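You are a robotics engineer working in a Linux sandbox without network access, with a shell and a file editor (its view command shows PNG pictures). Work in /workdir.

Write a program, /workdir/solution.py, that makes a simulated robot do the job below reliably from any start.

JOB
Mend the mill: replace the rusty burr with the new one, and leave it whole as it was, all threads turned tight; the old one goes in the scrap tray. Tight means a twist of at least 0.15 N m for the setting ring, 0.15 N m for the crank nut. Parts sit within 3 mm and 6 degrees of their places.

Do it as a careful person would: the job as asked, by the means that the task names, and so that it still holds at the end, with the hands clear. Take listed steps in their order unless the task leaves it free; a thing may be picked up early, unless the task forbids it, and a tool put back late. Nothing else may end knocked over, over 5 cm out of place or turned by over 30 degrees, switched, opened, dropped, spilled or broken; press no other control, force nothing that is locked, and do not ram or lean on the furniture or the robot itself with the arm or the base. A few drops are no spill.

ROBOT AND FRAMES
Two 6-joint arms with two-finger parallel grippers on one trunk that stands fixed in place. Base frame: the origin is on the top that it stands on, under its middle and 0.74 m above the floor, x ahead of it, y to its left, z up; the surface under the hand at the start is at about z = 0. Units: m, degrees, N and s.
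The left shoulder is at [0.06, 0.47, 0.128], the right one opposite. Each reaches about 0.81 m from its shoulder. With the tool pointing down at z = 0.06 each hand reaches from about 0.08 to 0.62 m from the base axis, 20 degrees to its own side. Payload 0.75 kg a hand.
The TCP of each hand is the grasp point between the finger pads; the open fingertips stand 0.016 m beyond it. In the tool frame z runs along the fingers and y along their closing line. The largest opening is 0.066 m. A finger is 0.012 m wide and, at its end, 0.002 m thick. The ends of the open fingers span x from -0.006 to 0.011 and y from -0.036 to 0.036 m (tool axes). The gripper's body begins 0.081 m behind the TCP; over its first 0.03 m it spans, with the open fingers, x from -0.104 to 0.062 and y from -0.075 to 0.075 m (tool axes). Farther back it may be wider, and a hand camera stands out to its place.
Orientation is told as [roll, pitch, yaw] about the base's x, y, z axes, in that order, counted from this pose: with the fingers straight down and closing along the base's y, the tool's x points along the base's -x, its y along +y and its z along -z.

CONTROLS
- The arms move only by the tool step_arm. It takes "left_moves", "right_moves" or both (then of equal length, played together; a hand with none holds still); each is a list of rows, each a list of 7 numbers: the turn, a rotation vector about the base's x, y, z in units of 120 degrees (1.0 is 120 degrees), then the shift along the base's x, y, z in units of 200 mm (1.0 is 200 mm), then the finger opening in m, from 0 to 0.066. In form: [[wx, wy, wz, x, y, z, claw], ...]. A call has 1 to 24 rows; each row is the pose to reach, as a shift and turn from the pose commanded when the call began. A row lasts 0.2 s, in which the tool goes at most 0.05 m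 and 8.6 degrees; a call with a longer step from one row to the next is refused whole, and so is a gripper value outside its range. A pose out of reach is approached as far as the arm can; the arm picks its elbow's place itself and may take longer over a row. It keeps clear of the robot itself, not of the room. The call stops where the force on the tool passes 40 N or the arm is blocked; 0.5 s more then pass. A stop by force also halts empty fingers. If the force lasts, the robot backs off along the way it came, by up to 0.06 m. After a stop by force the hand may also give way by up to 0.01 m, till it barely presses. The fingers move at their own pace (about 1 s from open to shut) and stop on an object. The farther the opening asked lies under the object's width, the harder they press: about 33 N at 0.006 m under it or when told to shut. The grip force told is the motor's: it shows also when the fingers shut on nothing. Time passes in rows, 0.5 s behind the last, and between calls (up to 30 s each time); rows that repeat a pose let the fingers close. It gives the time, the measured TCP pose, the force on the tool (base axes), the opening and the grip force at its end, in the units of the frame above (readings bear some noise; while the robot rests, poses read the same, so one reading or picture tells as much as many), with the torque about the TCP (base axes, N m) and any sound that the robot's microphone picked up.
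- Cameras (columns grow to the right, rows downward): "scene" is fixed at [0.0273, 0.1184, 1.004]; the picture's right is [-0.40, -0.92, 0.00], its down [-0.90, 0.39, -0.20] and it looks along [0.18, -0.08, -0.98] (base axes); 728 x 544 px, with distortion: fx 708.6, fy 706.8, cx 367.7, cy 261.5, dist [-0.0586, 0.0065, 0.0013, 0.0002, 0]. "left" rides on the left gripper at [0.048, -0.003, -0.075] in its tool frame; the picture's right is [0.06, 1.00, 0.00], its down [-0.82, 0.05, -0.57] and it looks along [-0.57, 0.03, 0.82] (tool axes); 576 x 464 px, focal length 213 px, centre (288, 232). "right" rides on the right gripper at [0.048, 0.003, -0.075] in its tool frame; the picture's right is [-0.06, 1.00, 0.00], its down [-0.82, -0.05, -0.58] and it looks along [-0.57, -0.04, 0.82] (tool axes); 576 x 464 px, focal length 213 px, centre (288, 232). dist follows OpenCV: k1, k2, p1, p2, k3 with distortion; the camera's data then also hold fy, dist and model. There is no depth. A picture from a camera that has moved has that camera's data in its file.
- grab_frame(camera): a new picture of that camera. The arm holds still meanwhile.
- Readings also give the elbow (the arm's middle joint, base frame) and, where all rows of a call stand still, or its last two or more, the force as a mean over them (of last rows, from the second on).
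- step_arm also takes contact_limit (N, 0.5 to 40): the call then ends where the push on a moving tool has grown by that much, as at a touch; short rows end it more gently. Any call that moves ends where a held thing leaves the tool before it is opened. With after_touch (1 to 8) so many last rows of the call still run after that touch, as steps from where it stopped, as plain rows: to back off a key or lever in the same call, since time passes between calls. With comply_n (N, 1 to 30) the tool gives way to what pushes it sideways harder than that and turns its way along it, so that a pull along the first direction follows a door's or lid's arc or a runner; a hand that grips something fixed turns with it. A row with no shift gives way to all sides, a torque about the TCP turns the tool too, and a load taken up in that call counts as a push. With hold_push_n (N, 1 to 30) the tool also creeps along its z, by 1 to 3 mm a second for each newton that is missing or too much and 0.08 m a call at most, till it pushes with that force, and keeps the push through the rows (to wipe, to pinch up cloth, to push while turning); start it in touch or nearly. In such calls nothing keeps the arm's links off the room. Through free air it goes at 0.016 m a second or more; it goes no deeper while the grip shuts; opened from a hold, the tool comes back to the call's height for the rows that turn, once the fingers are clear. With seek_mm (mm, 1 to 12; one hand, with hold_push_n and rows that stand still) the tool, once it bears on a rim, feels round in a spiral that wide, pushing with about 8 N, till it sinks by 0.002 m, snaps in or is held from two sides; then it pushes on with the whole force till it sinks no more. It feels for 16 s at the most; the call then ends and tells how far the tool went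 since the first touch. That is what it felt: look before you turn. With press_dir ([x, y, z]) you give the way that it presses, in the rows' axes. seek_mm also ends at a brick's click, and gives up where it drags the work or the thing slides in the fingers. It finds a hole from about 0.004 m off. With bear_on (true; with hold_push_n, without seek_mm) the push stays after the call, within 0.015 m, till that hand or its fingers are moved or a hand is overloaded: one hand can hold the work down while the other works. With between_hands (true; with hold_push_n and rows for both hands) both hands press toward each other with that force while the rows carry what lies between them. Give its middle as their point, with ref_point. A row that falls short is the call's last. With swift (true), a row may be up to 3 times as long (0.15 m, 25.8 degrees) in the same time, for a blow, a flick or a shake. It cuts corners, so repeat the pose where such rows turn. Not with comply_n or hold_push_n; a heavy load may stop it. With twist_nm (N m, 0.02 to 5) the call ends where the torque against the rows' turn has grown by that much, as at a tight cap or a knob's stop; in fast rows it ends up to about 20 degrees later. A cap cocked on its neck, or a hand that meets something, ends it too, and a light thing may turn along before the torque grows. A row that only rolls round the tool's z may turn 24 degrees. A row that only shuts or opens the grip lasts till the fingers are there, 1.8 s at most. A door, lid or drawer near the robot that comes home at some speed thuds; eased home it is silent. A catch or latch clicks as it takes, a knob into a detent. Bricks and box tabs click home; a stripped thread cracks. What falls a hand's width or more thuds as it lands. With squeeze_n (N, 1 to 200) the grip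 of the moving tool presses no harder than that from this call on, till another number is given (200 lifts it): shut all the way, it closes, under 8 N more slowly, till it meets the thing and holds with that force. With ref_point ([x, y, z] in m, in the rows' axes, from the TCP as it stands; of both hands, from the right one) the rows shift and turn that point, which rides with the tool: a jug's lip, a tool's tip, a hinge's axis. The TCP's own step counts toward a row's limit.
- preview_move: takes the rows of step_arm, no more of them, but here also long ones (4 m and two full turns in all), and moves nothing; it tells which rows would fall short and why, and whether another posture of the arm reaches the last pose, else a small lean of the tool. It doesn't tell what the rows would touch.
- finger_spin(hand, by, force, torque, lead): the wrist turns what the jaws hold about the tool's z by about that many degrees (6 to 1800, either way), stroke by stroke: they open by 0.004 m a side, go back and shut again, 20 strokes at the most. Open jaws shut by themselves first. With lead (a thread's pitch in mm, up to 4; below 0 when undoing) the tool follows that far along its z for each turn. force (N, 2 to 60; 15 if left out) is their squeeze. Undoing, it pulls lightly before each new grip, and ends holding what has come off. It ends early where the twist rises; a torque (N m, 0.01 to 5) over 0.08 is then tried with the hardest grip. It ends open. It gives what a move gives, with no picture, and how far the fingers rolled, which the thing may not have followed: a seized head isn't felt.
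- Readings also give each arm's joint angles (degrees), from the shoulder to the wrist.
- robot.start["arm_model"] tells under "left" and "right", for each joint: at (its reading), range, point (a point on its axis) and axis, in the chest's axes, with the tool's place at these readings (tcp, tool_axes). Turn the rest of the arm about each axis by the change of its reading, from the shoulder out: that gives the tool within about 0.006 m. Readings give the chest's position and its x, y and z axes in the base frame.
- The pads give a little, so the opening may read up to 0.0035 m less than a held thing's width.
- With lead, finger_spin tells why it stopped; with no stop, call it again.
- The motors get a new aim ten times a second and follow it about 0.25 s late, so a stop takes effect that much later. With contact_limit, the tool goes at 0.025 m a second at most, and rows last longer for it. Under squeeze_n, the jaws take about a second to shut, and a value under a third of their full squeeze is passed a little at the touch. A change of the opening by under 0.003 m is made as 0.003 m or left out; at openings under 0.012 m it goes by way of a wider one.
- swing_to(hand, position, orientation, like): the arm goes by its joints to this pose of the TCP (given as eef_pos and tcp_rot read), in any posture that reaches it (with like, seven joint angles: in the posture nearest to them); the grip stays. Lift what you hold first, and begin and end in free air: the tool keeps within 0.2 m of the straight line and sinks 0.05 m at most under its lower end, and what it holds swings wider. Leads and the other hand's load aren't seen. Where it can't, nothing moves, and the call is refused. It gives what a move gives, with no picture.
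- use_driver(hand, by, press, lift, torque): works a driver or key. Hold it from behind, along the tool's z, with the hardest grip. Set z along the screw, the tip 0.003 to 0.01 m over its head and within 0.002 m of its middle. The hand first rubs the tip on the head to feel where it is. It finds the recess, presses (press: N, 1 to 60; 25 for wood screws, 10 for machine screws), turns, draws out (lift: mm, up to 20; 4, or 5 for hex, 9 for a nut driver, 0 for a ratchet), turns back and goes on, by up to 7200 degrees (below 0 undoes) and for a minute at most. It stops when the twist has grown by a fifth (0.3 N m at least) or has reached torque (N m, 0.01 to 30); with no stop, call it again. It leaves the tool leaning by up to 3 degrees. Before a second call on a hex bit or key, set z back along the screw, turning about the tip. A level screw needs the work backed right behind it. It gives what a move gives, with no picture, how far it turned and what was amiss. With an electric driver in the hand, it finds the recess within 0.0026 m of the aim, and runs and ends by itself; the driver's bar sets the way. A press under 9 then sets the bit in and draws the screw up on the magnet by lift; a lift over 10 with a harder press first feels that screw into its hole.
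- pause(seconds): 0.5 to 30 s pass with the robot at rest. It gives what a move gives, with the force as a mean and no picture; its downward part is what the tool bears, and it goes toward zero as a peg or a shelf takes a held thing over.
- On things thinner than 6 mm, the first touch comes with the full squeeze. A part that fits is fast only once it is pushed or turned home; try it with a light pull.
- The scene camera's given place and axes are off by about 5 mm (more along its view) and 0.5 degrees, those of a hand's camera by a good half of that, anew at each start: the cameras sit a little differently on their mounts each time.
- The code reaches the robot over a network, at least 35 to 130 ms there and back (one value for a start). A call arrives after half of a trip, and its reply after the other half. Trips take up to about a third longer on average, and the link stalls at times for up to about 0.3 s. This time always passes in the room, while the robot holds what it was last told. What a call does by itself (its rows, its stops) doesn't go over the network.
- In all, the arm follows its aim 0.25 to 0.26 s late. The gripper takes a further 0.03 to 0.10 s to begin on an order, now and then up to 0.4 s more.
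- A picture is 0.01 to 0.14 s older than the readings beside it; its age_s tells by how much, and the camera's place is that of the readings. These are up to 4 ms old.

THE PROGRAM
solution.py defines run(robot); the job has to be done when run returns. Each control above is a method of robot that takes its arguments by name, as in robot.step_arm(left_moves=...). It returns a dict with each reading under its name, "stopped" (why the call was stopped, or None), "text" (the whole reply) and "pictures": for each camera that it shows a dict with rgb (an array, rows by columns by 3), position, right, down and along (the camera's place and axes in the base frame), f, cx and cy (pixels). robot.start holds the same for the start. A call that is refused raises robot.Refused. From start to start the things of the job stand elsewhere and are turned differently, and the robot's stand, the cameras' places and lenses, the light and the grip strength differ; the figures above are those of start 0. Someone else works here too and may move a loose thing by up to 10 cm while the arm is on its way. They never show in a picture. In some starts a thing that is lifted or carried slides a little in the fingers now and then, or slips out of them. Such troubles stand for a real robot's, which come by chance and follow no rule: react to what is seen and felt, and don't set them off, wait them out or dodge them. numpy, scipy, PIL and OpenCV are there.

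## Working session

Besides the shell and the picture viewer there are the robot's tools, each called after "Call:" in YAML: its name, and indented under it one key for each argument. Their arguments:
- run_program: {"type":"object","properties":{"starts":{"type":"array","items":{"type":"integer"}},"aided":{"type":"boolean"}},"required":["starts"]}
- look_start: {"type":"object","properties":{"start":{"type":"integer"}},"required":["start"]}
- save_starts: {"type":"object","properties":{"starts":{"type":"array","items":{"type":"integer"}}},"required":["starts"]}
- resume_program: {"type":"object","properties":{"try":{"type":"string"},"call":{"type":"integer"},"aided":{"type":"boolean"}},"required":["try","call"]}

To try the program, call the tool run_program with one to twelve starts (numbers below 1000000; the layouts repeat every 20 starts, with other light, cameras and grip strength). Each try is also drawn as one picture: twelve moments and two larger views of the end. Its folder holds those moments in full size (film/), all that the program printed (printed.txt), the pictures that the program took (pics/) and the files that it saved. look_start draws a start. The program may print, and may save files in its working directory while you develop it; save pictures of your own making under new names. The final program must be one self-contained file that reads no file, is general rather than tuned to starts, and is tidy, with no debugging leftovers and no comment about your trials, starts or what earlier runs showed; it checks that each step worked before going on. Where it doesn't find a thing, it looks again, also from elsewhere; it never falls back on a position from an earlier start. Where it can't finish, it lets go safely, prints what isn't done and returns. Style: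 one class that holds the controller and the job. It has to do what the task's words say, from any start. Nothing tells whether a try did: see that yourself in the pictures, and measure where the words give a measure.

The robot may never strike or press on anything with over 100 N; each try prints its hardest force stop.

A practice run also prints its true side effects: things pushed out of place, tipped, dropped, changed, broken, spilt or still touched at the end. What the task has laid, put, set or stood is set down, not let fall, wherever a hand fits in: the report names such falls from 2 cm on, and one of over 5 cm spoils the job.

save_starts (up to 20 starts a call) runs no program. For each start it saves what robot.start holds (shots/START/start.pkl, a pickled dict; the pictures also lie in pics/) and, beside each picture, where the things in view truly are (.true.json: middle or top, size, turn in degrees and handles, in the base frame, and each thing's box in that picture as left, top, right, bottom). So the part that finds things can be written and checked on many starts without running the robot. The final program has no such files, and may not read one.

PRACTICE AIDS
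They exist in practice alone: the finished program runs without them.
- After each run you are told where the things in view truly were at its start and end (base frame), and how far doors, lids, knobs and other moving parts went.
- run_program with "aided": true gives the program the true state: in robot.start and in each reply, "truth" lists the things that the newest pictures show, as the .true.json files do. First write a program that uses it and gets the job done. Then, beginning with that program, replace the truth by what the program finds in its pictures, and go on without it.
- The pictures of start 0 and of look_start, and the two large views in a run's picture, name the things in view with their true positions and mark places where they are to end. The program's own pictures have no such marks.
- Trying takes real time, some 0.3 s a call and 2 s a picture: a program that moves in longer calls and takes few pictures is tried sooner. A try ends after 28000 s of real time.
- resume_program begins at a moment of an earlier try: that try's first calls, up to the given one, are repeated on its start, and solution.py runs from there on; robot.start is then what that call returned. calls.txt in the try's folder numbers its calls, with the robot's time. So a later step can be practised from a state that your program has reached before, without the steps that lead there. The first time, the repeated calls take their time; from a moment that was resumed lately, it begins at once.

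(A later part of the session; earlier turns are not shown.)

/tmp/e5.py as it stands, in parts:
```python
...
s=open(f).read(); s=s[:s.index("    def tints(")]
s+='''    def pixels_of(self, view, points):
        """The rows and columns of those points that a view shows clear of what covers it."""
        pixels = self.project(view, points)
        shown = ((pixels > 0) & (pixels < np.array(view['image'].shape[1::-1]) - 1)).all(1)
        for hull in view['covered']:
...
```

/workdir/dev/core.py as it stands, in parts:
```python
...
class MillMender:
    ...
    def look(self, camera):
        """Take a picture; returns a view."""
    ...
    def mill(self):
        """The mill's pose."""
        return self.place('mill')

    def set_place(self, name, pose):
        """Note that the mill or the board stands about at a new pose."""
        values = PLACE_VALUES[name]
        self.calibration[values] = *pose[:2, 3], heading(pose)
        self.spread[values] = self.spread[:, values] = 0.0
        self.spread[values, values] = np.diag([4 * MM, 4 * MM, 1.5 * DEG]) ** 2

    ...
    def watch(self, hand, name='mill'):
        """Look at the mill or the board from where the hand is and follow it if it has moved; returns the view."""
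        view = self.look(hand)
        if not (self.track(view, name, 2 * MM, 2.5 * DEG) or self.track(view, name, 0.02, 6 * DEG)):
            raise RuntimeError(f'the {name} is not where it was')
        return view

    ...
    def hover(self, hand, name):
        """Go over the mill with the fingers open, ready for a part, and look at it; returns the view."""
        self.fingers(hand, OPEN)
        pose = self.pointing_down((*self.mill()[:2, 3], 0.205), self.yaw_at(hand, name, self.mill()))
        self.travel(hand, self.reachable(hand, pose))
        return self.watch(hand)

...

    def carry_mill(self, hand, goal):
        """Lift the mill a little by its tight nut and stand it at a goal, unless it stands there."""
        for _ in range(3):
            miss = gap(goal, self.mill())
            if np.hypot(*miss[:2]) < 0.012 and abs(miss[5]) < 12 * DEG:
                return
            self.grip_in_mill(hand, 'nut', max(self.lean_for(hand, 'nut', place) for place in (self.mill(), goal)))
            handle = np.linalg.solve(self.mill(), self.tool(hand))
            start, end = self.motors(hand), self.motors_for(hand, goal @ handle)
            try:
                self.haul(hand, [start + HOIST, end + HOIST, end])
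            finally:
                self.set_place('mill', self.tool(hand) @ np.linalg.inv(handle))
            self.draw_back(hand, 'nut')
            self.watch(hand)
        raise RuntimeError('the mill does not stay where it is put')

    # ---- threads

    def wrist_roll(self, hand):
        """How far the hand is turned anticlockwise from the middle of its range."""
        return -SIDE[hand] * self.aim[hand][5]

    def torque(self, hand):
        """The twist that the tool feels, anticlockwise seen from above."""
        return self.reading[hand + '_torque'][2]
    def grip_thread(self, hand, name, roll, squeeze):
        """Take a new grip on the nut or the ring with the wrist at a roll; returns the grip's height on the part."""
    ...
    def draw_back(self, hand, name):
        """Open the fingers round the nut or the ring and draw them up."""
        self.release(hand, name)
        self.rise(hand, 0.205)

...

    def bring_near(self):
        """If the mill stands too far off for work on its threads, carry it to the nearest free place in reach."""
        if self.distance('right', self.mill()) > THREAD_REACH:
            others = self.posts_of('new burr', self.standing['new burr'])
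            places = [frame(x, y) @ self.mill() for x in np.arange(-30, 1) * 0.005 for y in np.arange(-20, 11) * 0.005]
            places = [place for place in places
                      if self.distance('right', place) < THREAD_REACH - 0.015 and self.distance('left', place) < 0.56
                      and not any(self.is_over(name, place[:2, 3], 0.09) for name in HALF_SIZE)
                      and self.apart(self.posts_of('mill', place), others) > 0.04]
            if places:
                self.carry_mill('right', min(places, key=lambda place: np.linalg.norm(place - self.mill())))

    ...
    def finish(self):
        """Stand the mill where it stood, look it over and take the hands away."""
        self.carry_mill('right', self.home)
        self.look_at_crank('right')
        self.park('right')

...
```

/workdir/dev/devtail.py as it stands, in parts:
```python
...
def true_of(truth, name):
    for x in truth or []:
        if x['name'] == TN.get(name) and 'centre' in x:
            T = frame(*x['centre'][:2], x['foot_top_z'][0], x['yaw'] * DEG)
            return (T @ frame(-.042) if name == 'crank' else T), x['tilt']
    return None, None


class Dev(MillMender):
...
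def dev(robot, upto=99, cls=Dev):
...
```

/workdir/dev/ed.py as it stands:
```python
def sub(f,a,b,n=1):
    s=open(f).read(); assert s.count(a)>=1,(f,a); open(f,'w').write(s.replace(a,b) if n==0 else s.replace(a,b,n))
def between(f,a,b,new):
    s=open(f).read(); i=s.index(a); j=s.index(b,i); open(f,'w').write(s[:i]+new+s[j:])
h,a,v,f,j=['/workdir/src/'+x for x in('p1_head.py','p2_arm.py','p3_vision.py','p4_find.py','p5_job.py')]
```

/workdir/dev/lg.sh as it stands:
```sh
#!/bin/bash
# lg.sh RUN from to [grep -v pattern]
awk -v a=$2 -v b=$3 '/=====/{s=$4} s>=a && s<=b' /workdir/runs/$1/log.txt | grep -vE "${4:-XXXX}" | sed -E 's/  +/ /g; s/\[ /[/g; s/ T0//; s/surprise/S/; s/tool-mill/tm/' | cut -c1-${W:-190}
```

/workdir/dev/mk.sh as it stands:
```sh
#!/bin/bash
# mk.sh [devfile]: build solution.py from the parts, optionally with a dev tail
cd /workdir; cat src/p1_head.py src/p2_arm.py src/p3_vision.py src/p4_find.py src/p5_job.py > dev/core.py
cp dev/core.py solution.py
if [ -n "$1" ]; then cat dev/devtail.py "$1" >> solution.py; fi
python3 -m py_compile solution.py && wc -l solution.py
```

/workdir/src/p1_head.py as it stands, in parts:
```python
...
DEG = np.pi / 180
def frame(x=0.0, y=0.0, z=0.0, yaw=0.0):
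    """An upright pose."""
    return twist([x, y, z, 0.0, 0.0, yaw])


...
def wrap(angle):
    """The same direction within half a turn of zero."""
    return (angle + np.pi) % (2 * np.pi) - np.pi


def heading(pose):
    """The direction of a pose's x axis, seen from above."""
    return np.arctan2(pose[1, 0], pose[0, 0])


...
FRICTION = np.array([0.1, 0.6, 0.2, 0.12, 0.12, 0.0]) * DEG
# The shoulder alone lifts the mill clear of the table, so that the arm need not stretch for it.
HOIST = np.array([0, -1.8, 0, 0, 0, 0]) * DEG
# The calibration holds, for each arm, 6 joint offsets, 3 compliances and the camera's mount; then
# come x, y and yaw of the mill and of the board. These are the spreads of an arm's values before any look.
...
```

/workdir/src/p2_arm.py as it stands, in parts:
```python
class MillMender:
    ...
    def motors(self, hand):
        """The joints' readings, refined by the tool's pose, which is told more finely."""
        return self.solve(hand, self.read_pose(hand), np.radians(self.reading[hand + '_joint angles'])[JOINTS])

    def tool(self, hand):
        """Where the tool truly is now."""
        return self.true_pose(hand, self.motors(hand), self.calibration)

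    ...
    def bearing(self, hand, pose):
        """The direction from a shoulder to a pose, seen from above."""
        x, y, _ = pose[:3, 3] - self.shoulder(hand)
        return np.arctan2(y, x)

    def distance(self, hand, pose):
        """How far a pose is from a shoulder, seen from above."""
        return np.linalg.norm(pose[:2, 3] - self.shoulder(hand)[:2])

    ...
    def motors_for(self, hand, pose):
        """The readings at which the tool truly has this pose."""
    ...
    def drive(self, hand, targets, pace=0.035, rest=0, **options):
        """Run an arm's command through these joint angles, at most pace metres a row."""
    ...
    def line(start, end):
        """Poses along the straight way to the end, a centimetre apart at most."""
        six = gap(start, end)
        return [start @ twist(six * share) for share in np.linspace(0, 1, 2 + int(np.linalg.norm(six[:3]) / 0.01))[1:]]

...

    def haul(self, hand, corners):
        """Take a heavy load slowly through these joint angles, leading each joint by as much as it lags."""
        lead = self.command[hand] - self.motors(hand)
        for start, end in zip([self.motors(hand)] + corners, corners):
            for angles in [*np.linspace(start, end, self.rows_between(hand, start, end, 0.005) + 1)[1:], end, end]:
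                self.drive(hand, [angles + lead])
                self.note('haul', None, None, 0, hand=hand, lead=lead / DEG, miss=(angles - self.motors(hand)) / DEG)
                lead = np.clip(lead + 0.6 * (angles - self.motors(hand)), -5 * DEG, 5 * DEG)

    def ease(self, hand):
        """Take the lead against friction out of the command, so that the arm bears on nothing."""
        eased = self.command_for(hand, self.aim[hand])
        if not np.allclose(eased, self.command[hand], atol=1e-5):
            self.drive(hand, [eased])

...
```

```bash
cd /workdir; W=250 dev/lg.sh 031_start2 1 1 | head -30; W=250 dev/lg.sh 031_start5 1 1 | head -22
```

```text
 32 52.7 ===== 1 bring the mill into reach
 35 58.3 mill r q0.86 at [338.5 3.1 0.1] y110.8 t0.0 err [-1.5 2.1 0.1] ey-0.2 S 0.23
 38 61.5 settle 1 [-0.5 0.6 3.6] -> [-0.3 0.5 2.9] rot 0.4
 40 62.8 mill r q0.69 at [338.5 3.4 0.4] y110.8 t0.1 err [-1.5 2.4 0.4] ey-0.2 S 1.3
 43 66.3 settle 3 [0.2 1.2 -1.2] -> [0.3 0.1 0.1] rot 0.1
 46 68.5 haul mill [340.0 1.0 0.0] y111 tilt 0 tm [-0.0 0.7 170.3] roll 0 F [0.3, 3.6, -0.1] Tz -0.02 w 0.023 g 22.8 lead [-0.07, -1.31, -0.45, -0.11, 0.08, 0.14] miss [0.01, -0.42, -0.06, -0.0, 0.02, 0.0]
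 48 69.7 haul mill [340.0 1.0 0.0] y111 tilt 0 tm [-0.2 0.6 170.4] roll 0 F [0.8, 1.2, -1.3] Tz -0.01 w 0.023 g 22.9 lead [-0.06, -1.56, -0.48, -0.11, 0.09, 0.15] miss [-0.01, -0.93, 0.09, 0.0, -0.15, -0.0]
 50 70.6 haul mill [340.0 1.0 0.0] y111 tilt 0 tm [-0.3 0.8 170.3] roll 0 F [8.6, 15.5, -0.7] Tz -0.01 w 0.023 g 22.5 lead [-0.07, -2.12, -0.43, -0.11, 0.0, 0.15] miss [-0.07, -1.3, -0.1, 0.11, 0.04, -0.06]
 52 71.6 haul mill [340.0 1.0 0.0] y111 tilt 0 tm [-0.2 0.8 170.3] roll 0 F [10.4, 17.6, -2.8] Tz -0.07 w 0.023 g 22.3 lead [-0.11, -2.9, -0.49, -0.05, 0.03, 0.11] miss [-0.02, -1.64, -0.3, 0.0, 0.23, -0.03]
 54 72.7 haul mill [340.0 -1.0 0.0] y111 tilt 0 tm [-0.7 -1.1 170.5] roll 0 F [11.3, 18.1, -4.9] Tz -0.04 w 0.023 g 22.3 lead [-0.12, -3.88, -0.67, -0.05, 0.17, 0.09] miss [-0.04, -1.6, -0.3, 0.22, -0.3, -0.12]
 56 73.7 haul mill [340.0 0.0 0.0] y111 tilt 0 tm [-0.7 -0.4 170.5] roll 0 F [14.8, 28.6, 0.5] Tz -0.02 w 0.023 g 23.3 lead [-0.15, -4.84, -0.85, 0.08, -0.02, 0.02] miss [0.07, -1.57, -0.38, -0.2, -0.05, -0.04]
 !! 57 step_arm stopped in row 1 (right hand): the force on the tool passed its limit at 40 N (the readings are from after the stop); the commanded pose is now the measured one ["right joints allow a turn about the tool's z of: [170.0, -170.0]", 'sto
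Trouble: the right arm stopped: stopped in row 1 (right hand): the force on the tool passed its limit at 40 N (the readings are from after the stop); the commanded pose is now the measured one
 57 75.0 RECOVER
 62 80.7 board s q0.93 at [291.0 -273.6 -6.5] y83.4 t0.5 err [-3.0 1.4 -6.5] ey-0.6
 62 80.7 mill s q0.79 at [339.6 1.9 -8.1] y110.9 t0.4 err [0.6 1.9 -8.1] ey-0.1
 62 80.7 tray s q0.90 at [316.3 160.4 -23.1] y88.5 t0.6 err [2.3 2.4 -23.1] rel [4.6 1.1 -23.1]
 66 89.8 mill r q0.85 at [337.5 0.9 -0.5] y111.2 t0.2 err [-1.5 0.9 -0.5] ey0.2 S 3.17
 70 94.6 settle 2 [-0.7 1.5 5.0] -> [-0.1 -0.1 -1.7] rot 0.0
 72 96.0 mill r q0.70 at [337.5 2.2 0.5] y111.0 t0.1 err [-1.5 2.2 0.5] ey0.0 S 2.05
 74 98.5 settle 2 [0.1 -0.1 -1.5] -> [0.4 0.3 1.2] rot 0.1
 77 100.7 haul mill [339.0 0.0 0.0] y111 tilt 0 tm [-0.4 0.1 170.0] roll 0 F [-2.0, -4.5, -3.3] Tz -0.01 w 0.023 g 22.4 lead [0.12, -0.71, -0.29, -0.1, -0.33, 0.13] miss [-0.01, -0.43, -0.03, 0.0, 0.01, -0.01]
 79 101.7 haul mill [339.0 0.0 0.0] y111 tilt 0 tm [-0.4 0.1 170.0] roll 0 F [4.1, 5.4, 0.9] Tz -0.01 w 0.023 g 22.7 lead [0.11, -0.97, -0.31, -0.1, -0.32, 0.12] miss [-0.01, -0.88, -0.03, 0.0, 0.01, -0.01]
 81 102.7 haul mill [339.0 0.0 0.0] y111 tilt 0 tm [-0.4 0.1 170.0] roll 0 F [5.7, 9.9, -5.8] Tz -0.03 w 0.023 g 22.8 lead [0.1, -1.5, -0.33, -0.1, -0.31, 0.11] miss [-0.01, -1.2, -0.28, -0.0, 0.22, -0.02]
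 83 103.6 haul mill [340.0 -1.0 0.0] y111 tilt 0 tm [-0.5 -0.1 170.1] roll 0 F [4.7, 9.3, -11.6] Tz 0.0 w 0.023 g 22.8 lead [0.1, -2.22, -0.49, -0.1, -0.18, 0.1] miss [-0.05, -1.58, -0.39, 0.11, 0.26, -0.15]
 85 104.6 haul mill [339.0 -2.0 0.0] y111 tilt 0 tm [-1.0 -0.8 170.0] roll 0 F [5.4, 9.6, -13.2] Tz 0.02 w 0.023 g 22.7 lead [0.07, -3.17, -0.73, -0.04, -0.02, 0.01] miss [-0.09, -1.65, -0.25, 0.21, -0.11, -0.17]
 87 105.6 haul mill [338.0 -2.0 0.0] y111 tilt 0 tm [-1.5 -0.9 170.4] roll 0 F [7.6, 13.6, -14.6] Tz -0.02 w 0.023 g 22.4 lead [0.01, -4.16, -0.88, 0.09, -0.08, -0.09] miss [-0.1, -1.54, -0.38, 0.11, -0.08, -0.18]
 !! 88 step_arm stopped in row 1 (right hand): the force on the tool passed its limit at 40 N (the readings are from after the stop); the commanded pose is now the measured one ["right joints allow a turn about the tool's z of: [170.0, -170.0]", 'sto
Trouble: the right arm stopped: stopped in row 1 (right hand): the force on the tool passed its limit at 40 N (the readings are from after the stop); the commanded pose is now the measured one
 88 106.8 RECOVER
 32 52.1 ===== 1 bring the mill into reach
 35 57.7 mill r q0.87 at [249.6 24.8 0.1] y71.5 t0.1 err [-2.4 4.8 0.1] ey0.5 S 3.06
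 39 61.9 settle 2 [-1.2 0.6 2.4] -> [-1.0 0.2 0.9] rot 0.1
 41 63.1 mill r q0.73 at [249.9 25.4 0.3] y71.4 t0.1 err [-2.1 5.4 0.3] ey0.4 S 2.13
 44 66.6 settle 3 [-0.5 0.9 -2.3] -> [-0.4 -0.1 -1.1] rot 0.1
 47 68.8 haul mill [252.0 20.0 0.0] y71 tilt 0 tm [-0.4 -1.0 170.8] roll -2 F [2.3, 3.5, -0.5] Tz -0.01 w 0.023 g 22.8 lead [0.12, -1.9, -0.22, 0.16, -0.3, -0.13] miss [0.0, -0.45, 0.0, 0.0, 0.0, 0.0]
 49 69.7 haul mill [252.0 20.0 0.0] y71 tilt 0 tm [-0.4 -1.0 170.8] roll -2 F [2.9, 7.0, -3.5] Tz -0.08 w 0.023 g 22.7 lead [0.12, -2.17, -0.22, 0.16, -0.3, -0.13] miss [-0.0, -0.9, -0.0, -0.0, 0.0, -0.0]
 51 70.5 haul mill [252.0 20.0 0.0] y71 tilt 0 tm [-0.5 -1.2 170.7] roll -2 F [7.1, 19.9, -0.5] Tz -0.04 w 0.023 g 22.9 lead [0.12, -2.71, -0.22, 0.16, -0.3, -0.13] miss [-0.0, -1.25, -0.2, 0.0, 0.12, 0.19]
 53 71.5 haul mill [252.0 20.0 0.0] y71 tilt 0 tm [-0.9 -1.5 170.6] roll -2 F [10.4, 24.9, 0.4] Tz -0.04 w 0.023 g 22.9 lead [0.12, -3.46, -0.35, 0.16, -0.23, -0.02] miss [-0.03, -1.54, -0.5, 0.0, 0.25, 0.15]
 55 72.4 haul mill [250.0 18.0 0.0] y71 tilt 1 tm [-1.4 -2.3 171.7] roll -2 F [7.7, 22.1, -4.7] Tz 0.02 w 0.023 g 22.7 lead [0.1, -4.39, -0.64, 0.16, -0.08, 0.07] miss [-0.01, -1.52, -0.33, -0.1, -0.13, 0.18]
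 57 73.3 haul mill [250.0 19.0 3.0] y71 tilt 1 tm [-1.4 -1.4 174.8] roll -2 F [4.6, 14.4, -15.1] Tz -0.02 w 0.023 g 22.3 lead [0.09, -5.0, -0.84, 0.1, -0.16, 0.18] miss [-0.02, -1.5, 0.22, -0.19, -0.31, 0.08]
 !! 58 step_arm stopped in row 1 (right hand): the force on the tool passed its limit at 40 N (the readings are from after the stop); the commanded pose is now the measured one ["right joints allow a turn about the tool's z of: [170.0, -170.0]", 'sto
Trouble: the right arm stopped: stopped in row 1 (right hand): the force on the tool passed its limit at 40 N (the readings are from after the stop); the commanded pose is now the measured one
 58 74.7 RECOVER
 63 80.2 board s q0.92 at [304.2 -308.2 4.4] y113.8 t0.1 err [-1.8 3.8 4.4] ey-0.2
 63 80.2 mill s q0.89 at [249.5 22.6 0.3] y71.3 t0.7 err [0.5 5.6 0.3] ey0.3
 63 80.2 tray s q0.68 at [311.1 172.5 -6.2] y79.2 t0.5 err [-9.9 -6.5 -6.2] rel [-8.1 -12.3 -6.2]
 67 89.7 mill r q0.87 at [247.1 21.4 -0.3] y71.6 t0.0 err [-1.9 4.4 -0.3] ey0.6 S 0.46
 69 92.3 settle 0 [0.1 0.4 -1.9] -> [0.1 0.4 -1.9] rot 0.2
 71 93.5 mill r q0.71 at [247.1 21.9 0.3] y71.7 t0.1 err [-1.9 4.9 0.3] ey0.7 S 1.51
 75 97.9 settle 4 [1.0 0.1 -2.2] -> [-0.0 0.4 0.2] rot 0.2
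 78 100.1 haul mill [249.0 17.0 0.0] y71 tilt 0 tm [0.4 0.3 170.3] roll -2 F [0.7, 0.7, 0.2] Tz -0.04 w 0.023 g 22.3 lead [0.12, -0.8, -0.34, -0.17, -0.13, -0.03] miss [-0.0, -0.45, -0.03, -0.0, 0.02, -0.0]
```

```bash
cd /workdir; grep -h "lifted mill" runs/02*/log.txt | sed -E 's/  +/ /g; s/\[ /[/g' | cut -c1-220 | awk '{print}' | head -60; W=250 dev/lg.sh 031_start5 1 1 | sed -n 22,80p | grep -v "mill r\|settle\| s q"
```

```text
 145 196.5 lifted mill r q0.96 at [202.5 1.7 -0.7] y62.9 t0.2 err [-7.5 2.7 -0.7] ey-0.1 T0 tool-mill [0.4 0.6 180.9] roll 160 F [-1.0, -4.2, -3.1] Tz 0.0 w 0.023 g 22.9 goal 174.7
 261 347.4 lifted mill r q0.77 at [200.3 -0.4 0.4] y66.1 t0.4 err [-7.7 1.6 0.4] ey0.1 T0 tool-mill [-0.2 -0.8 150.8] roll 160 F [-0.7, -0.4, -2.5] Tz -0.01 w 0.0288 g 20.7 goal 147.0
 157 211.5 lifted mill r q0.94 at [377.8 -6.4 0.3] y116.9 t0.4 err [1.8 -0.4 0.3] ey-0.1 T0 tool-mill [-1.0 0.5 185.1] roll 160 F [-6.3, -9.2, -5.0] Tz -0.02 w 0.0232 g 21.8 goal 176.7
 281 373.1 lifted mill r q0.75 at [378.0 -5.6 0.2] y117.0 t0.5 err [2.0 0.4 0.2] ey0.0 T0 tool-mill [-1.0 0.2 161.4] roll 158 F [-5.7, -8.9, -3.1] Tz 0.0 w 0.0295 g 22.6 goal 151.4
 133 187.4 lifted mill r q0.96 at [222.1 -3.9 0.7] y119.1 t0.3 err [-1.9 1.1 0.7] ey1.1 T0 tool-mill [-1.3 -0.1 178.0] roll 160 F [-1.6, -5.1, -2.5] Tz -0.01 w 0.0229 g 22.6 goal 172.5
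 242 332.4 lifted mill r q0.80 at [223.4 -6.3 0.2] y118.6 t0.3 err [-0.6 -0.3 0.2] ey0.6 T0 tool-mill [-1.7 -0.1 151.5] roll 157 F [-1.3, -2.4, -2.7] Tz 0.03 w 0.029 g 21.9 goal 147.3
 139 191.2 lifted mill r q0.97 at [163.9 -29.0 0.6] y136.5 t0.4 err [1.9 -1.0 0.6] ey-0.5 T0 tool-mill [-0.1 1.2 180.3] roll 160 F [-1.3, -3.3, -2.9] Tz -0.04 w 0.0231 g 22.1 goal 173.9
 255 343.1 lifted mill r q0.77 at [160.0 -29.6 0.3] y140.2 t0.4 err [2.0 -0.6 0.3] ey-0.8 T0 tool-mill [0.0 0.9 153.6] roll 160 F [-1.0, -2.6, -2.9] Tz -0.04 w 0.0288 g 21.3 goal 147.1
 147 204.7 lifted mill r q0.72 at [275.6 -32.7 -0.1] y72.1 t0.9 err [10.6 -2.7 -0.1] ey-0.9 T0 tool-mill [0.5 0.2 183.6] roll 160 F [-1.3, -3.3, -2.5] Tz -0.02 w 0.023 g 22.7 goal 175.6
 276 373.2 lifted mill r q0.78 at [276.1 -34.6 -0.4] y71.3 t0.8 err [10.1 -3.6 -0.4] ey-0.7 T0 tool-mill [0.1 -0.4 153.4] roll 160 F [-1.5, -1.2, -2.5] Tz 0.01 w 0.0294 g 22.3 goal 147.6
 126 178.1 lifted mill r q0.77 at [283.7 -26.9 -0.8] y115.1 t0.5 err [-0.3 -4.9 -0.8] ey0.1 T0 tool-mill [0.2 -0.6 179.2] roll 160 F [-1.0, -4.2, -3.1] Tz 0.0 w 0.023 g 22.6 goal 174.6
 261 354.4 lifted mill r q0.74 at [281.8 -27.3 -0.2] y116.9 t0.5 err [-0.2 -5.3 -0.2] ey-0.1 T0 tool-mill [-1.8 -0.2 155.2] roll 156 F [-2.2, -3.5, -2.9] Tz -0.01 w 0.0288 g 21.7 goal 150.1
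 138 192.8 lifted mill r q0.77 at [169.1 -11.3 -0.9] y123.5 t0.7 err [-3.9 1.7 -0.9] ey0.5 T0 tool-mill [-0.1 -0.9 177.6] roll 160 F [-1.2, -2.7, -2.6] Tz -0.05 w 0.0231 g 23.2 goal 173.8
 280 378.8 lifted mill r q0.77 at [170.0 -11.8 0.4] y123.5 t0.8 err [-3.0 1.2 0.4] ey0.5 T0 tool-mill [-0.1 -1.3 151.2] roll 157 F [-0.1, -1.9, -2.8] Tz 0.0 w 0.0288 g 23.4 goal 147.1
 143 190.2 lifted mill r q0.73 at [273.5 -29.5 -0.4] y19.3 t0.6 err [-2.5 -3.5 -0.4] ey0.3 T0 tool-mill [0.2 -1.1 177.9] roll 160 F [-1.9, -5.1, -3.6] Tz 0.0 w 0.023 g 23.1 goal 172.9
 136 192.8 lifted mill r q0.70 at [163.4 12.7 -1.8] y55.5 t0.1 err [1.4 -0.3 -1.8] ey-0.5 T0 tool-mill [-0.1 -0.8 176.6] roll 160 F [-1.2, -5.3, -3.4] Tz 0.0 w 0.0231 g 22.9 goal 173.3
 144 200.7 lifted mill r q0.80 at [258.4 -22.8 -1.0] y116.4 t0.4 err [0.4 -5.8 -1.0] ey-0.6 T0 tool-mill [-0.4 -0.6 178.4] roll 160 F [-1.9, -4.2, -4.1] Tz -0.05 w 0.0229 g 22.6 goal 174.6
 278 378.9 lifted mill r q0.78 at [258.4 -23.5 -0.3] y116.9 t0.9 err [0.4 -5.5 -0.3] ey-0.1 T0 tool-mill [-0.2 -0.9 151.9] roll 160 F [-1.6, -3.2, -2.8] Tz 0.0 w 0.0294 g 22.3 goal 148.4
 151 201.6 lifted mill r q0.74 at [225.4 16.9 -0.5] y61.2 t0.8 err [6.4 4.9 -0.5] ey0.2 T0 tool-mill [0.6 0.7 180.2] roll 160 F [-2.0, -5.9, -3.0] Tz -0.02 w 0.0229 g 23.3 goal 177.1
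 277 362.3 lifted mill r q0.78 at [229.6 17.3 0.1] y64.0 t0.8 err [6.6 5.3 0.1] ey-0.0 T0 tool-mill [-0.3 -0.1 149.4] roll 158 F [-1.6, -2.9, -3.7] Tz -0.01 w 0.0295 g 23.5 goal 146.3
 147 202.6 lifted mill r q0.77 at [225.7 -49.6 -0.7] y57.3 t0.7 err [-4.3 5.4 -0.7] ey0.3 T0 tool-mill [-0.3 0.1 177.5] roll 160 F [-2.0, -3.2, -2.3] Tz 0.0 w 0.023 g 22.5 goal 174.4
 142 195.2 lifted mill r q0.75 at [163.2 -26.4 -0.8] y132.5 t0.8 err [1.2 1.6 -0.8] ey0.5 T0 tool-mill [-0.0 -0.3 178.4] roll 160 F [0.1, -2.1, -2.2] Tz -0.01 w 0.0231 g 22.5 goal 174.0
 248 336.5 lifted mill r q0.80 at [159.4 -27.5 0.3] y136.0 t1.0 err [2.4 1.5 0.3] ey0.0 T0 tool-mill [-2.5 -0.8 150.1] roll 160 F [-1.1, -1.8, -2.2] Tz 0.03 w 0.029 g 21.8 goal 147.0
 133 178.6 lifted mill r q0.72 at [214.4 -26.9 0.0] y85.9 t0.8 err [-6.6 4.1 0.0] ey-0.1 T0 tool-mill [-0.4 -0.1 177.1] roll 160 F [-1.0, -2.9, -3.0] Tz 0.01 w 0.023 g 23.1 goal 174.1
 271 350.2 lifted mill r q0.77 at [215.7 -29.4 0.4] y83.9 t1.0 err [-7.3 3.6 0.4] ey-0.1 T0 tool-mill [-0.5 -0.6 152.4] roll 160 F [-1.5, -1.4, -3.0] Tz -0.02 w 0.0294 g 23.4 goal 148.3
 140 191.5 lifted mill r q0.78 at [187.4 15.8 -0.9] y42.2 t0.8 err [-21.6 8.8 -0.9] ey3.2 T0 tool-mill [0.3 0.9 181.0] roll 160 F [-1.4, -4.6, -3.4] Tz 0.04 w 0.0231 g 22.1 goal 174.7
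 270 357.7 lifted mill r q0.76 at [186.5 16.0 0.4] y42.6 t0.9 err [-21.5 9.0 0.4] ey2.6 T0 tool-mill [-0.2 -1.1 152.1] roll 160 F [-1.3, -3.6, -3.3] Tz 0.02 w 0.0294 g 22.4 goal 147.6
 213 306.4 lifted mill r q0.87 at [299.9 -44.0 -1.1] y124.4 t0.5 err [1.9 0.0 -1.1] ey0.4 T0 tool-mill [-0.7 -0.2 176.7] roll 160 F [-1.8, -3.3, -3.6] Tz -0.02 w 0.0229 g 22.8 goal 173.4
 337 466.4 lifted mill r q0.88 at [298.5 -43.5 -0.2] y125.2 t0.6 err [1.5 0.5 -0.2] ey0.2 T0 tool-mill [-0.7 -0.1 151.8] roll 158 F [-1.6, -3.3, -2.2] Tz -0.01 w 0.0288 g 21.9 goal 147.6
 150 205.8 lifted mill r q0.84 at [272.1 -29.1 -0.8] y18.2 t0.5 err [-2.9 -3.1 -0.8] ey0.2 T0 tool-mill [0.1 0.1 180.3] roll 160 F [-1.4, -2.9, -2.5] Tz 0.02 w 0.023 g 22.2 goal 175.4
 275 358.2 lifted mill r q0.86 at [264.4 -25.8 -0.2] y25.1 t0.5 err [-2.6 -2.8 -0.2] ey0.1 T0 tool-mill [0.6 0.1 152.4] roll 160 F [-1.5, -4.1, -3.5] Tz -0.01 w 0.0295 g 22.7 goal 148.9
 141 204.6 lifted mill r q0.83 at [162.1 12.0 -1.7] y55.4 t0.2 err [1.1 -1.0 -1.7] ey-0.6 T0 tool-mill [-0.3 -1.1 179.1] roll 160 F [-1.6, -4.3, -2.9] Tz 0.01 w 0.0231 g 23.2 goal 173.9
 256 355.9 lifted mill r q0.86 at [162.0 12.2 -0.4] y55.4 t0.3 err [1.0 -0.8 -0.4] ey-0.6 T0 tool-mill [-0.3 0.0 155.0] roll 155 F [-1.2, -3.9, -3.0] Tz -0.02 w 0.0295 g 22.1 goal 148.4
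 139 203.3 lifted mill r q0.88 at [255.6 -22.3 -0.7] y115.7 t0.7 err [-0.4 -5.3 -0.7] ey-0.3 T0 tool-mill [-0.6 -0.4 180.9] roll 160 F [-1.6, -3.7, -3.0] Tz -0.02 w 0.0229 g 22.6 goal 174.5
 261 361.3 lifted mill r q0.90 at [255.6 -22.5 -0.4] y115.9 t0.8 err [-0.4 -5.5 -0.4] ey-0.1 T0 tool-mill [-0.0 -0.5 151.0] roll 160 F [-2.1, -3.1, -2.9] Tz -0.07 w 0.0294 g 22.2 goal 147.8
 147 204.1 lifted mill r q0.86 at [334.0 -36.9 -0.6] y93.0 t0.8 err [5.0 -0.9 -0.6] ey-0.0 T0 tool-mill [-0.8 -0.4 180.9] roll 160 F [-2.7, -3.2, -3.2] Tz -0.04 w 0.0231 g 22.3 goal 173.9
 274 361.8 lifted mill r q0.84 at [334.9 -38.8 0.0] y91.6 t0.9 err [4.9 -1.8 0.0] ey0.6 T0 tool-mill [-0.8 -0.8 154.7] roll 156 F [-2.2, -4.1, -3.1] Tz 0.02 w 0.0292 g 22.5 goal 148.6
 139 197.9 lifted mill r q0.85 at [226.7 17.7 -0.5] y59.9 t0.9 err [6.7 5.7 -0.5] ey-0.1 T0 tool-mill [-0.2 -1.5 179.5] roll 160 F [-1.5, -6.0, -4.2] Tz 0.01 w 0.0229 g 22.8 goal 174.2
 272 360.5 lifted mill r q0.85 at [224.8 17.1 0.1] y61.8 t0.9 err [6.8 5.1 0.1] ey-0.2 T0 tool-mill [-0.4 -0.9 151.0] roll 158 F [-0.1, -1.5, -2.9] Tz 0.0 w 0.029 g 22.9 goal 147.7
 148 206.7 lifted mill r q0.83 at [166.9 -7.7 -0.2] y87.1 t0.9 err [-3.1 0.3 -0.2] ey-0.9 T0 tool-mill [-0.8 -1.5 177.3] roll 160 F [-1.8, -3.8, -3.1] Tz 0.04 w 0.023 g 22.4 goal 173.5
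 265 353.5 lifted mill r q0.85 at [169.3 -10.2 0.3] y84.9 t1.0 err [-3.7 -0.2 0.3] ey-1.1 T0 tool-mill [-0.8 -1.7 152.6] roll 160 F [-1.0, -2.5, -3.9] Tz 0.0 w 0.0294 g 22.5 goal 147.1
 316 428.2 lifted mill r q0.88 at [308.9 -20.6 -1.3] y119.3 t0.4 err [-7.1 5.4 -1.3] ey1.3 T0 tool-mill [0.2 0.0 180.8] roll 160 F [-2.0, -5.5, -3.6] Tz -0.01 w 0.023 g 21.9 goal 176.1
 439 585.3 lifted mill r q0.84 at [306.6 -20.8 0.1] y121.1 t0.5 err [-7.4 4.2 0.1] ey1.1 T0 tool-mill [-1.1 -0.6 151.1] roll 155 F [-2.8, -4.7, -3.2] Tz 0.02 w 0.0295 g 22.9 goal 147.7
 304 401.6 lifted mill r q0.85 at [310.1 -29.5 -0.5] y87.6 t0.8 err [-6.9 7.5 -0.5] ey1.6 T0 tool-mill [-0.1 -0.2 180.5] roll 160 F [-2.8, -5.4, -3.7] Tz 0.0 w 0.023 g 23.0 goal 175.1
 426 554.6 lifted mill r q0.85 at [310.4 -30.8 0.1] y87.3 t0.8 err [-6.6 7.2 0.1] ey1.3 T0 tool-mill [0.0 -0.3 155.8] roll 157 F [-2.9, -4.3, -3.1] Tz -0.05 w 0.0288 g 23.1 goal 148.3
 139 201.6 lifted mill r q0.88 at [235.9 -50.6 -1.3] y53.3 t0.7 err [0.9 3.4 -1.3] ey0.3 T0 tool-mill [-0.8 -0.1 179.7] roll 160 F [-1.5, -2.1, -3.5] Tz 0.01 w 0.0231 g 22.1 goal 174.3
 269 366.1 lifted mill r q0.83 at [235.7 -50.4 0.3] y53.3 t0.8 err [0.7 3.6 0.3] ey0.3 T0 tool-mill [-0.2 -0.1 153.1] roll 160 F [-0.7, -2.6, -2.7] Tz -0.04 w 0.0294 g 22.2 goal 147.6
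 153 206.8 lifted mill r q0.83 at [212.2 -23.8 -0.2] y88.0 t0.8 err [-7.8 5.2 -0.2] ey-0.0 T0 tool-mill [-0.8 -0.5 180.0] roll 160 F [-1.5, -2.2, -3.0] Tz -0.03 w 0.023 g 22.9 goal 175.1
 275 353.9 lifted mill r q0.84 at [212.1 -24.4 0.4] y87.8 t0.9 err [-7.9 4.6 0.4] ey-0.2 T0 tool-mill [-0.6 -0.7 152.8] roll 160 F [-0.5, -1.9, -2.5] Tz -0.01 w 0.0287 g 21.9 goal 147.5
 162 221.5 lifted mill r q0.87 at [208.2 13.4 -0.9] y40.4 t0.8 err [-3.8 6.4 -0.9] ey0.4 T0 tool-mill [1.3 -1.0 181.3] roll 160 F [-1.1, -4.6, -4.0] Tz 0.02 w 0.0231 g 22.4 goal 174.5
 279 372.0 lifted mill r q0.85 at [204.3 12.3 -0.0] y43.8 t0.8 err [-2.7 5.3 -0.0] ey0.8 T0 tool-mill [-0.1 -0.2 152.2] roll 160 F [-0.6, -4.9, -3.3] Tz 0.03 w 0.0294 g 22.0 goal 147.4
 78 100.1 haul mill [249.0 17.0 0.0] y71 tilt 0 tm [0.4 0.3 170.3] roll -2 F [0.7, 0.7, 0.2] Tz -0.04 w 0.023 g 22.3 lead [0.12, -0.8, -0.34, -0.17, -0.13, -0.03] miss [-0.0, -0.45, -0.03, -0.0, 0.02, -0.0]
 80 101.2 haul mill [249.0 17.0 0.0] y71 tilt 0 tm [0.3 0.2 170.4] roll -2 F [2.8, 5.6, -3.1] Tz -0.03 w 0.023 g 22.6 lead [0.12, -1.07, -0.36, -0.17, -0.12, -0.03] miss [-0.04, -0.86, -0.07, 0.1, 0.03, -0.03]
 82 102.0 haul mill [249.0 17.0 0.0] y71 tilt 0 tm [0.3 0.3 170.3] roll -2 F [3.9, 12.3, -3.2] Tz -0.03 w 0.023 g 22.5 lead [0.09, -1.58, -0.4, -0.11, -0.1, -0.05] miss [-0.05, -1.22, -0.25, 0.1, 0.21, -0.05]
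 84 103.0 haul mill [249.0 16.0 0.0] y71 tilt 0 tm [0.1 -0.1 170.3] roll -2 F [5.9, 14.6, -4.9] Tz -0.01 w 0.023 g 22.4 lead [0.06, -2.32, -0.55, -0.05, 0.02, -0.08] miss [-0.06, -1.53, -0.51, 0.1, 0.33, -0.07]
 86 103.9 haul mill [249.0 15.0 0.0] y71 tilt 0 tm [-0.3 -1.0 170.4] roll -2 F [4.0, 12.1, -9.8] Tz 0.03 w 0.023 g 22.6 lead [0.03, -3.23, -0.85, 0.01, 0.22, -0.12] miss [-0.06, -1.54, -0.47, 0.09, 0.01, 0.05]
 88 104.7 haul mill [248.0 15.0 0.0] y71 tilt 0 tm [-0.8 -1.2 170.7] roll -2 F [4.9, 13.7, -11.5] Tz 0.01 w 0.023 g 22.6 lead [-0.0, -4.16, -1.13, 0.07, 0.22, -0.09] miss [-0.06, -1.54, -0.4, -0.01, -0.15, 0.05]
 90 105.7 haul mill [247.0 15.0 0.0] y71 tilt 0 tm [-1.7 -0.6 170.3] roll -2 F [13.2, 38.1, 6.7] Tz 0.02 w 0.023 g 22.1 lead [-0.04, -5.0, -1.37, 0.06, 0.13, -0.06] miss [-0.09, -2.61, 1.37, -0.11, -0.66, -0.01]
 !! 91 step_arm stopped in row 1 (right hand): the arm was blocked; the commanded pose is now the measured one ["right joints allow a turn about the tool's z of: [170.0, -170.0]", 'stops so far: 2, the hardest at 40 N', 'stopped in row 1 (right hand)
Trouble: the right arm stopped: stopped in row 1 (right hand): the arm was blocked; the commanded pose is now the measured one
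 91 106.5 RECOVER
 110 130.9 haul mill [247.0 15.0 0.0] y71 tilt 0 tm [0.2 -0.1 170.1] roll -2 F [-0.1, 1.1, 1.4] Tz -0.01 w 0.023 g 22.8 lead [-0.02, -0.49, -0.6, 0.12, -0.0, -0.13] miss [0.0, -0.45, -0.03, -0.0, 0.02, -0.0]
 112 131.9 haul mill [247.0 15.0 0.0] y71 tilt 0 tm [0.2 -0.0 170.1] roll -2 F [-0.5, -1.4, -6.9] Tz 0.03 w 0.023 g 22.8 lead [-0.02, -0.75, -0.62, 0.12, 0.01, -0.13] miss [-0.0, -0.93, 0.03, -0.0, -0.0, -0.0]
 114 132.8 haul mill [247.0 15.0 0.0] y71 tilt 0 tm [0.1 -0.7 170.2] roll -2 F [2.3, 4.3, -10.0] Tz -0.03 w 0.023 g 22.4 lead [-0.02, -1.31, -0.6, 0.12, 0.01, -0.13] miss [0.02, -1.39, 0.07, -0.01, -0.23, -0.07]
 116 133.7 haul mill [247.0 14.0 0.0] y71 tilt 0 tm [-0.3 -0.9 170.2] roll -2 F [4.1, 11.0, -9.2] Tz 0.01 w 0.023 g 22.3 lead [-0.01, -2.14, -0.56, 0.11, -0.13, -0.17] miss [-0.02, -1.74, -0.1, -0.01, -0.17, -0.21]
 118 134.6 haul mill [247.0 14.0 0.0] y72 tilt 0 tm [-0.3 -0.4 170.3] roll -2 F [6.7, 18.5, -10.2] Tz -0.01 w 0.023 g 22.4 lead [-0.02, -3.19, -0.62, 0.1, -0.23, -0.3] miss [-0.04, -1.76, -0.05, -0.0, -0.08, 0.07]
 120 135.4 haul mill [246.0 14.0 0.0] y72 tilt 0 tm [-0.7 -0.3 169.8] roll -2 F [9.8, 27.2, -6.0] Tz -0.01 w 0.023 g 22.9 lead [-0.04, -4.25, -0.65, 0.1, -0.28, -0.26] miss [-0.09, -1.61, -0.41, -0.0, 0.23, 0.1]
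 !! 121 step_arm stopped in row 1 (right hand): the force on the tool passed its limit at 40 N (the readings are from after the stop); the commanded pose is now the measured one ["right joints allow a turn about the tool's z of: [170.0, -170.0]", 'st
Trouble: the right arm stopped: stopped in row 1 (right hand): the force on the tool passed its limit at 40 N (the readings are from after the stop); the commanded pose is now the measured one
 121 136.8 RECOVER
 141 161.8 haul mill [246.0 14.0 0.0] y72 tilt 0 tm [0.4 0.2 169.3] roll -2 F [4.7, 11.1, 0.1] Tz -0.02 w 0.023 g 23.1 lead [-0.1, -1.72, -0.5, -0.0, 0.11, 0.07] miss [-0.0, -0.45, -0.03, -0.0, 0.02, -0.0]
 143 162.6 haul mill [246.0 14.0 0.0] y72 tilt 0 tm [0.3 0.2 169.2] roll -2 F [2.7, 9.6, -6.3] Tz -0.02 w 0.023 g 22.6 lead [-0.1, -1.99, -0.51, -0.0, 0.12, 0.07] miss [-0.05, -0.89, -0.04, 0.1, 0.03, -0.04]
 145 163.5 haul mill [246.0 13.0 0.0] y72 tilt 0 tm [0.0 -0.2 169.3] roll -2 F [5.2, 14.4, -6.9] Tz 0.01 w 0.023 g 22.7 lead [-0.13, -2.52, -0.54, 0.06, 0.14, 0.05] miss [-0.03, -1.28, -0.12, -0.0, -0.03, 0.18]
 147 164.3 haul mill [245.0 11.0 0.0] y72 tilt 0 tm [-0.5 -1.9 169.5] roll -2 F [2.8, 8.8, -13.2] Tz 0.01 w 0.023 g 22.8 lead [-0.14, -3.29, -0.61, 0.06, 0.11, 0.16] miss [-0.01, -1.74, -0.07, -0.02, -0.59, 0.04]
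 149 165.2 haul mill [246.0 12.0 0.0] y72 tilt 0 tm [0.2 -1.2 169.7] roll -2 F [5.3, 16.4, -12.1] Tz -0.02 w 0.023 g 22.4 lead [-0.15, -4.34, -0.65, 0.05, -0.24, 0.18] miss [0.04, -1.71, -0.09, -0.01, -0.3, 0.06]
 151 166.1 haul mill [247.0 13.0 1.0] y72 tilt 0 tm [0.9 -0.3 170.2] roll -2 F [7.2, 19.1, -11.7] Tz -0.02 w 0.023 g 22.1 lead [-0.12, -5.0, -0.71, 0.04, -0.42, 0.21] miss [0.07, -1.73, 0.04, 0.0, -0.1, 0.08]
 153 167.0 haul mill [247.0 12.0 0.0] y72 tilt 0 tm [0.6 -1.0 169.1] roll -2 F [13.2, 35.8, 5.6] Tz 0.03 w 0.023 g 22.4 lead [-0.08, -5.0, -0.68, 0.05, -0.48, 0.26] miss [0.14, -2.77, 1.61, 0.1, -0.64, 0.15]
 !! 154 step_arm stopped in row 1 (right hand): the force on the tool passed its limit at 40 N (the readings are from after the stop); the commanded pose is now the measured one ["right joints allow a turn about the tool's z of: [170.0, -170.0]", 'st
Trouble: the right arm stopped: stopped in row 1 (right hand): the force on the tool passed its limit at 40 N (the readings are from after the stop); the commanded pose is now the measured one
 154 167.9 RECOVER
 172 191.3 haul mill [247.0 12.0 0.0] y72 tilt 0 tm [0.4 0.1 168.0] roll -2 F [4.0, 9.8, -2.8] Tz 0.03 w 0.023 g 22.9 lead [0.17, -2.1, -0.09, 0.05, -0.21, 0.13] miss [-0.0, -0.34, -0.19, 0.0, 0.18, -0.02]
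 174 192.2 haul mill [247.0 12.0 0.0] y72 tilt 0 tm [0.3 0.0 168.0] roll -2 F [4.2, 11.3, -7.0] Tz -0.02 w 0.023 g 23.1 lead [0.17, -2.3, -0.2, 0.06, -0.1, 0.12] miss [-0.01, -0.75, -0.26, 0.0, 0.21, -0.02]
 176 193.1 haul mill [246.0 11.0 0.0] y72 tilt 0 tm [-0.4 -0.7 168.0] roll -2 F [3.9, 11.0, -7.6] Tz 0.02 w 0.023 g 22.4 lead [0.16, -2.75, -0.36, 0.06, 0.03, 0.11] miss [-0.05, -1.03, -0.55, -0.0, 0.23, -0.07]
 178 194.0 haul mill [245.0 10.0 0.0] y72 tilt 0 tm [-1.3 -1.1 168.3] roll -2 F [4.2, 10.2, -12.7] Tz -0.03 w 0.023 g 22.4 lead [0.13, -3.37, -0.69, 0.05, 0.17, 0.06] miss [-0.09, -1.61, -0.28, -0.12, -0.23, -0.18]
 180 194.9 haul mill [245.0 10.0 0.0] y72 tilt 1 tm [-0.9 -1.5 168.5] roll -2 F [6.3, 20.7, -5.2] Tz -0.03 w 0.023 g 22.4 lead [0.08, -4.34, -0.85, -0.02, 0.03, -0.05] miss [-0.11, -1.55, -0.33, 0.08, -0.24, -0.18]
 182 195.8 haul mill [246.0 12.0 0.0] y72 tilt 1 tm [-0.7 0.6 169.0] roll -2 F [9.5, 26.0, -10.0] Tz -0.05 w 0.023 g 22.2 lead [0.01, -5.0, -1.05, 0.04, -0.11, -0.15] miss [-0.1, -1.5, -0.32, -0.09, 0.35, 0.26]
 184 196.7 haul mill [245.0 11.0 0.0] y72 tilt 0 tm [-1.5 -0.9 167.8] roll -2 F [12.9, 36.0, 4.7] Tz 0.03 w 0.023 g 22.2 lead [-0.05, -5.0, -1.24, -0.02, 0.1, 0.0] miss [-0.0, -2.35, 0.89, -0.1, -0.24, 0.19]
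 !! 185 step_arm stopped in row 1 (right hand): the force on the tool passed its limit at 40 N (the readings are from after the stop); the commanded pose is now the measured one ["right joints allow a turn about the tool's z of: [170.0, -170.0]", 'st
Trouble: the right arm stopped: stopped in row 1 (right hand): the force on the tool passed its limit at 40 N (the readings are from after the stop); the commanded pose is now the measured one
```

```bash
cd /workdir; cat > /tmp/e.py <<'EOF'
exec(open('/workdir/dev/ed.py').read())
between(a, '    def haul(self', '    def ease(self', '''    def drag(self, hand, shift):
        """Shift the tool slowly against a load, leading each joint by as much as it lags."""
        start, lead = self.tool(hand), self.command[hand] - self.motors(hand)
        for share in [*np.linspace(0, 1, 2 + int(np.linalg.norm(shift) / 0.004))[1:], 1, 1]:
            angles = self.motors_for(hand, frame(*shift * share) @ start)
            self.drive(hand, [angles + lead])
            self.note('haul', None, None, 0, hand=hand, lead=lead / DEG, miss=(angles - self.motors(hand)) / DEG)
            lead = np.clip(lead + 0.6 * (angles - self.motors(hand)), -3.5 * DEG, 3.5 * DEG)

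''')
between(j, '    def carry_mill(self', '    # ---- threads', '')
sub(h, '''# The shoulder alone lifts the mill clear of the table, so that the arm need not stretch for it.
HOIST = np.array([0, -1.8, 0, 0, 0, 0]) * DEG
''', '')
sub(j, '''    def bring_near(self):''', '''    def slide_mill(self, hand, goal):
        """Slide the mill by its tight nut to a goal. The fingers close along the way, so that it cannot tip in them."""
        for _ in range(3):
            x, y, _ = (goal - self.mill())[:3, 3]
            if np.hypot(x, y) < 0.01:
                return
            self.hover(hand, 'nut')
            self.grip_thread(hand, 'nut', wrap(2 * (np.arctan2(y, x) - self.bearing(hand, self.mill())) + np.pi) / 2, 200)
            start = self.tool(hand)
            try:
                self.drag(hand, (goal - self.mill())[:3, 3])
            finally:
                self.set_place('mill', frame(*(self.tool(hand) - start)[:2, 3]) @ self.mill())
            self.draw_back(hand, 'nut')
            self.watch(hand)
        raise RuntimeError('the mill does not slide')

    def bring_near(self):''')
sub(j, "self.carry_mill('right', min(", "self.slide_mill('right', min(")
sub(j, "carry it to the nearest", "slide it to the nearest")
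sub(j, "self.carry_mill('right', self.home)", """ways = self.line(self.mill(), frame(*self.home[:2, 3], 0.0, heading(self.mill())))
        self.slide_mill('right', ([self.mill()] + [way for way in ways if self.distance('right', way) < 0.54])[-1])""")
EOF
python3 /tmp/e.py; cat > dev/t2.py <<'EOF'


class Verbose(Dev):
    def note(s, tag, view, pose, q, **k):
        if tag == 'haul':
            s.look('right'); T, tilt = true_of(s.robot.truth, 'mill')
            tag = f'haul mill {T[:3, 3] * 1e3} y{heading(T) / DEG:.0f} tilt {tilt}'
        Dev.note(s, tag, view, pose, q, **k)

    def bring_near(s):
        Dev.bring_near(s)
        s.finish()

    def attempt(s, action, *a):
        action(*a); return True


def run(robot):
    dev(robot, 2, Verbose)
EOF
dev/mk.sh dev/t2.py
```

```text
1628 solution.py
```

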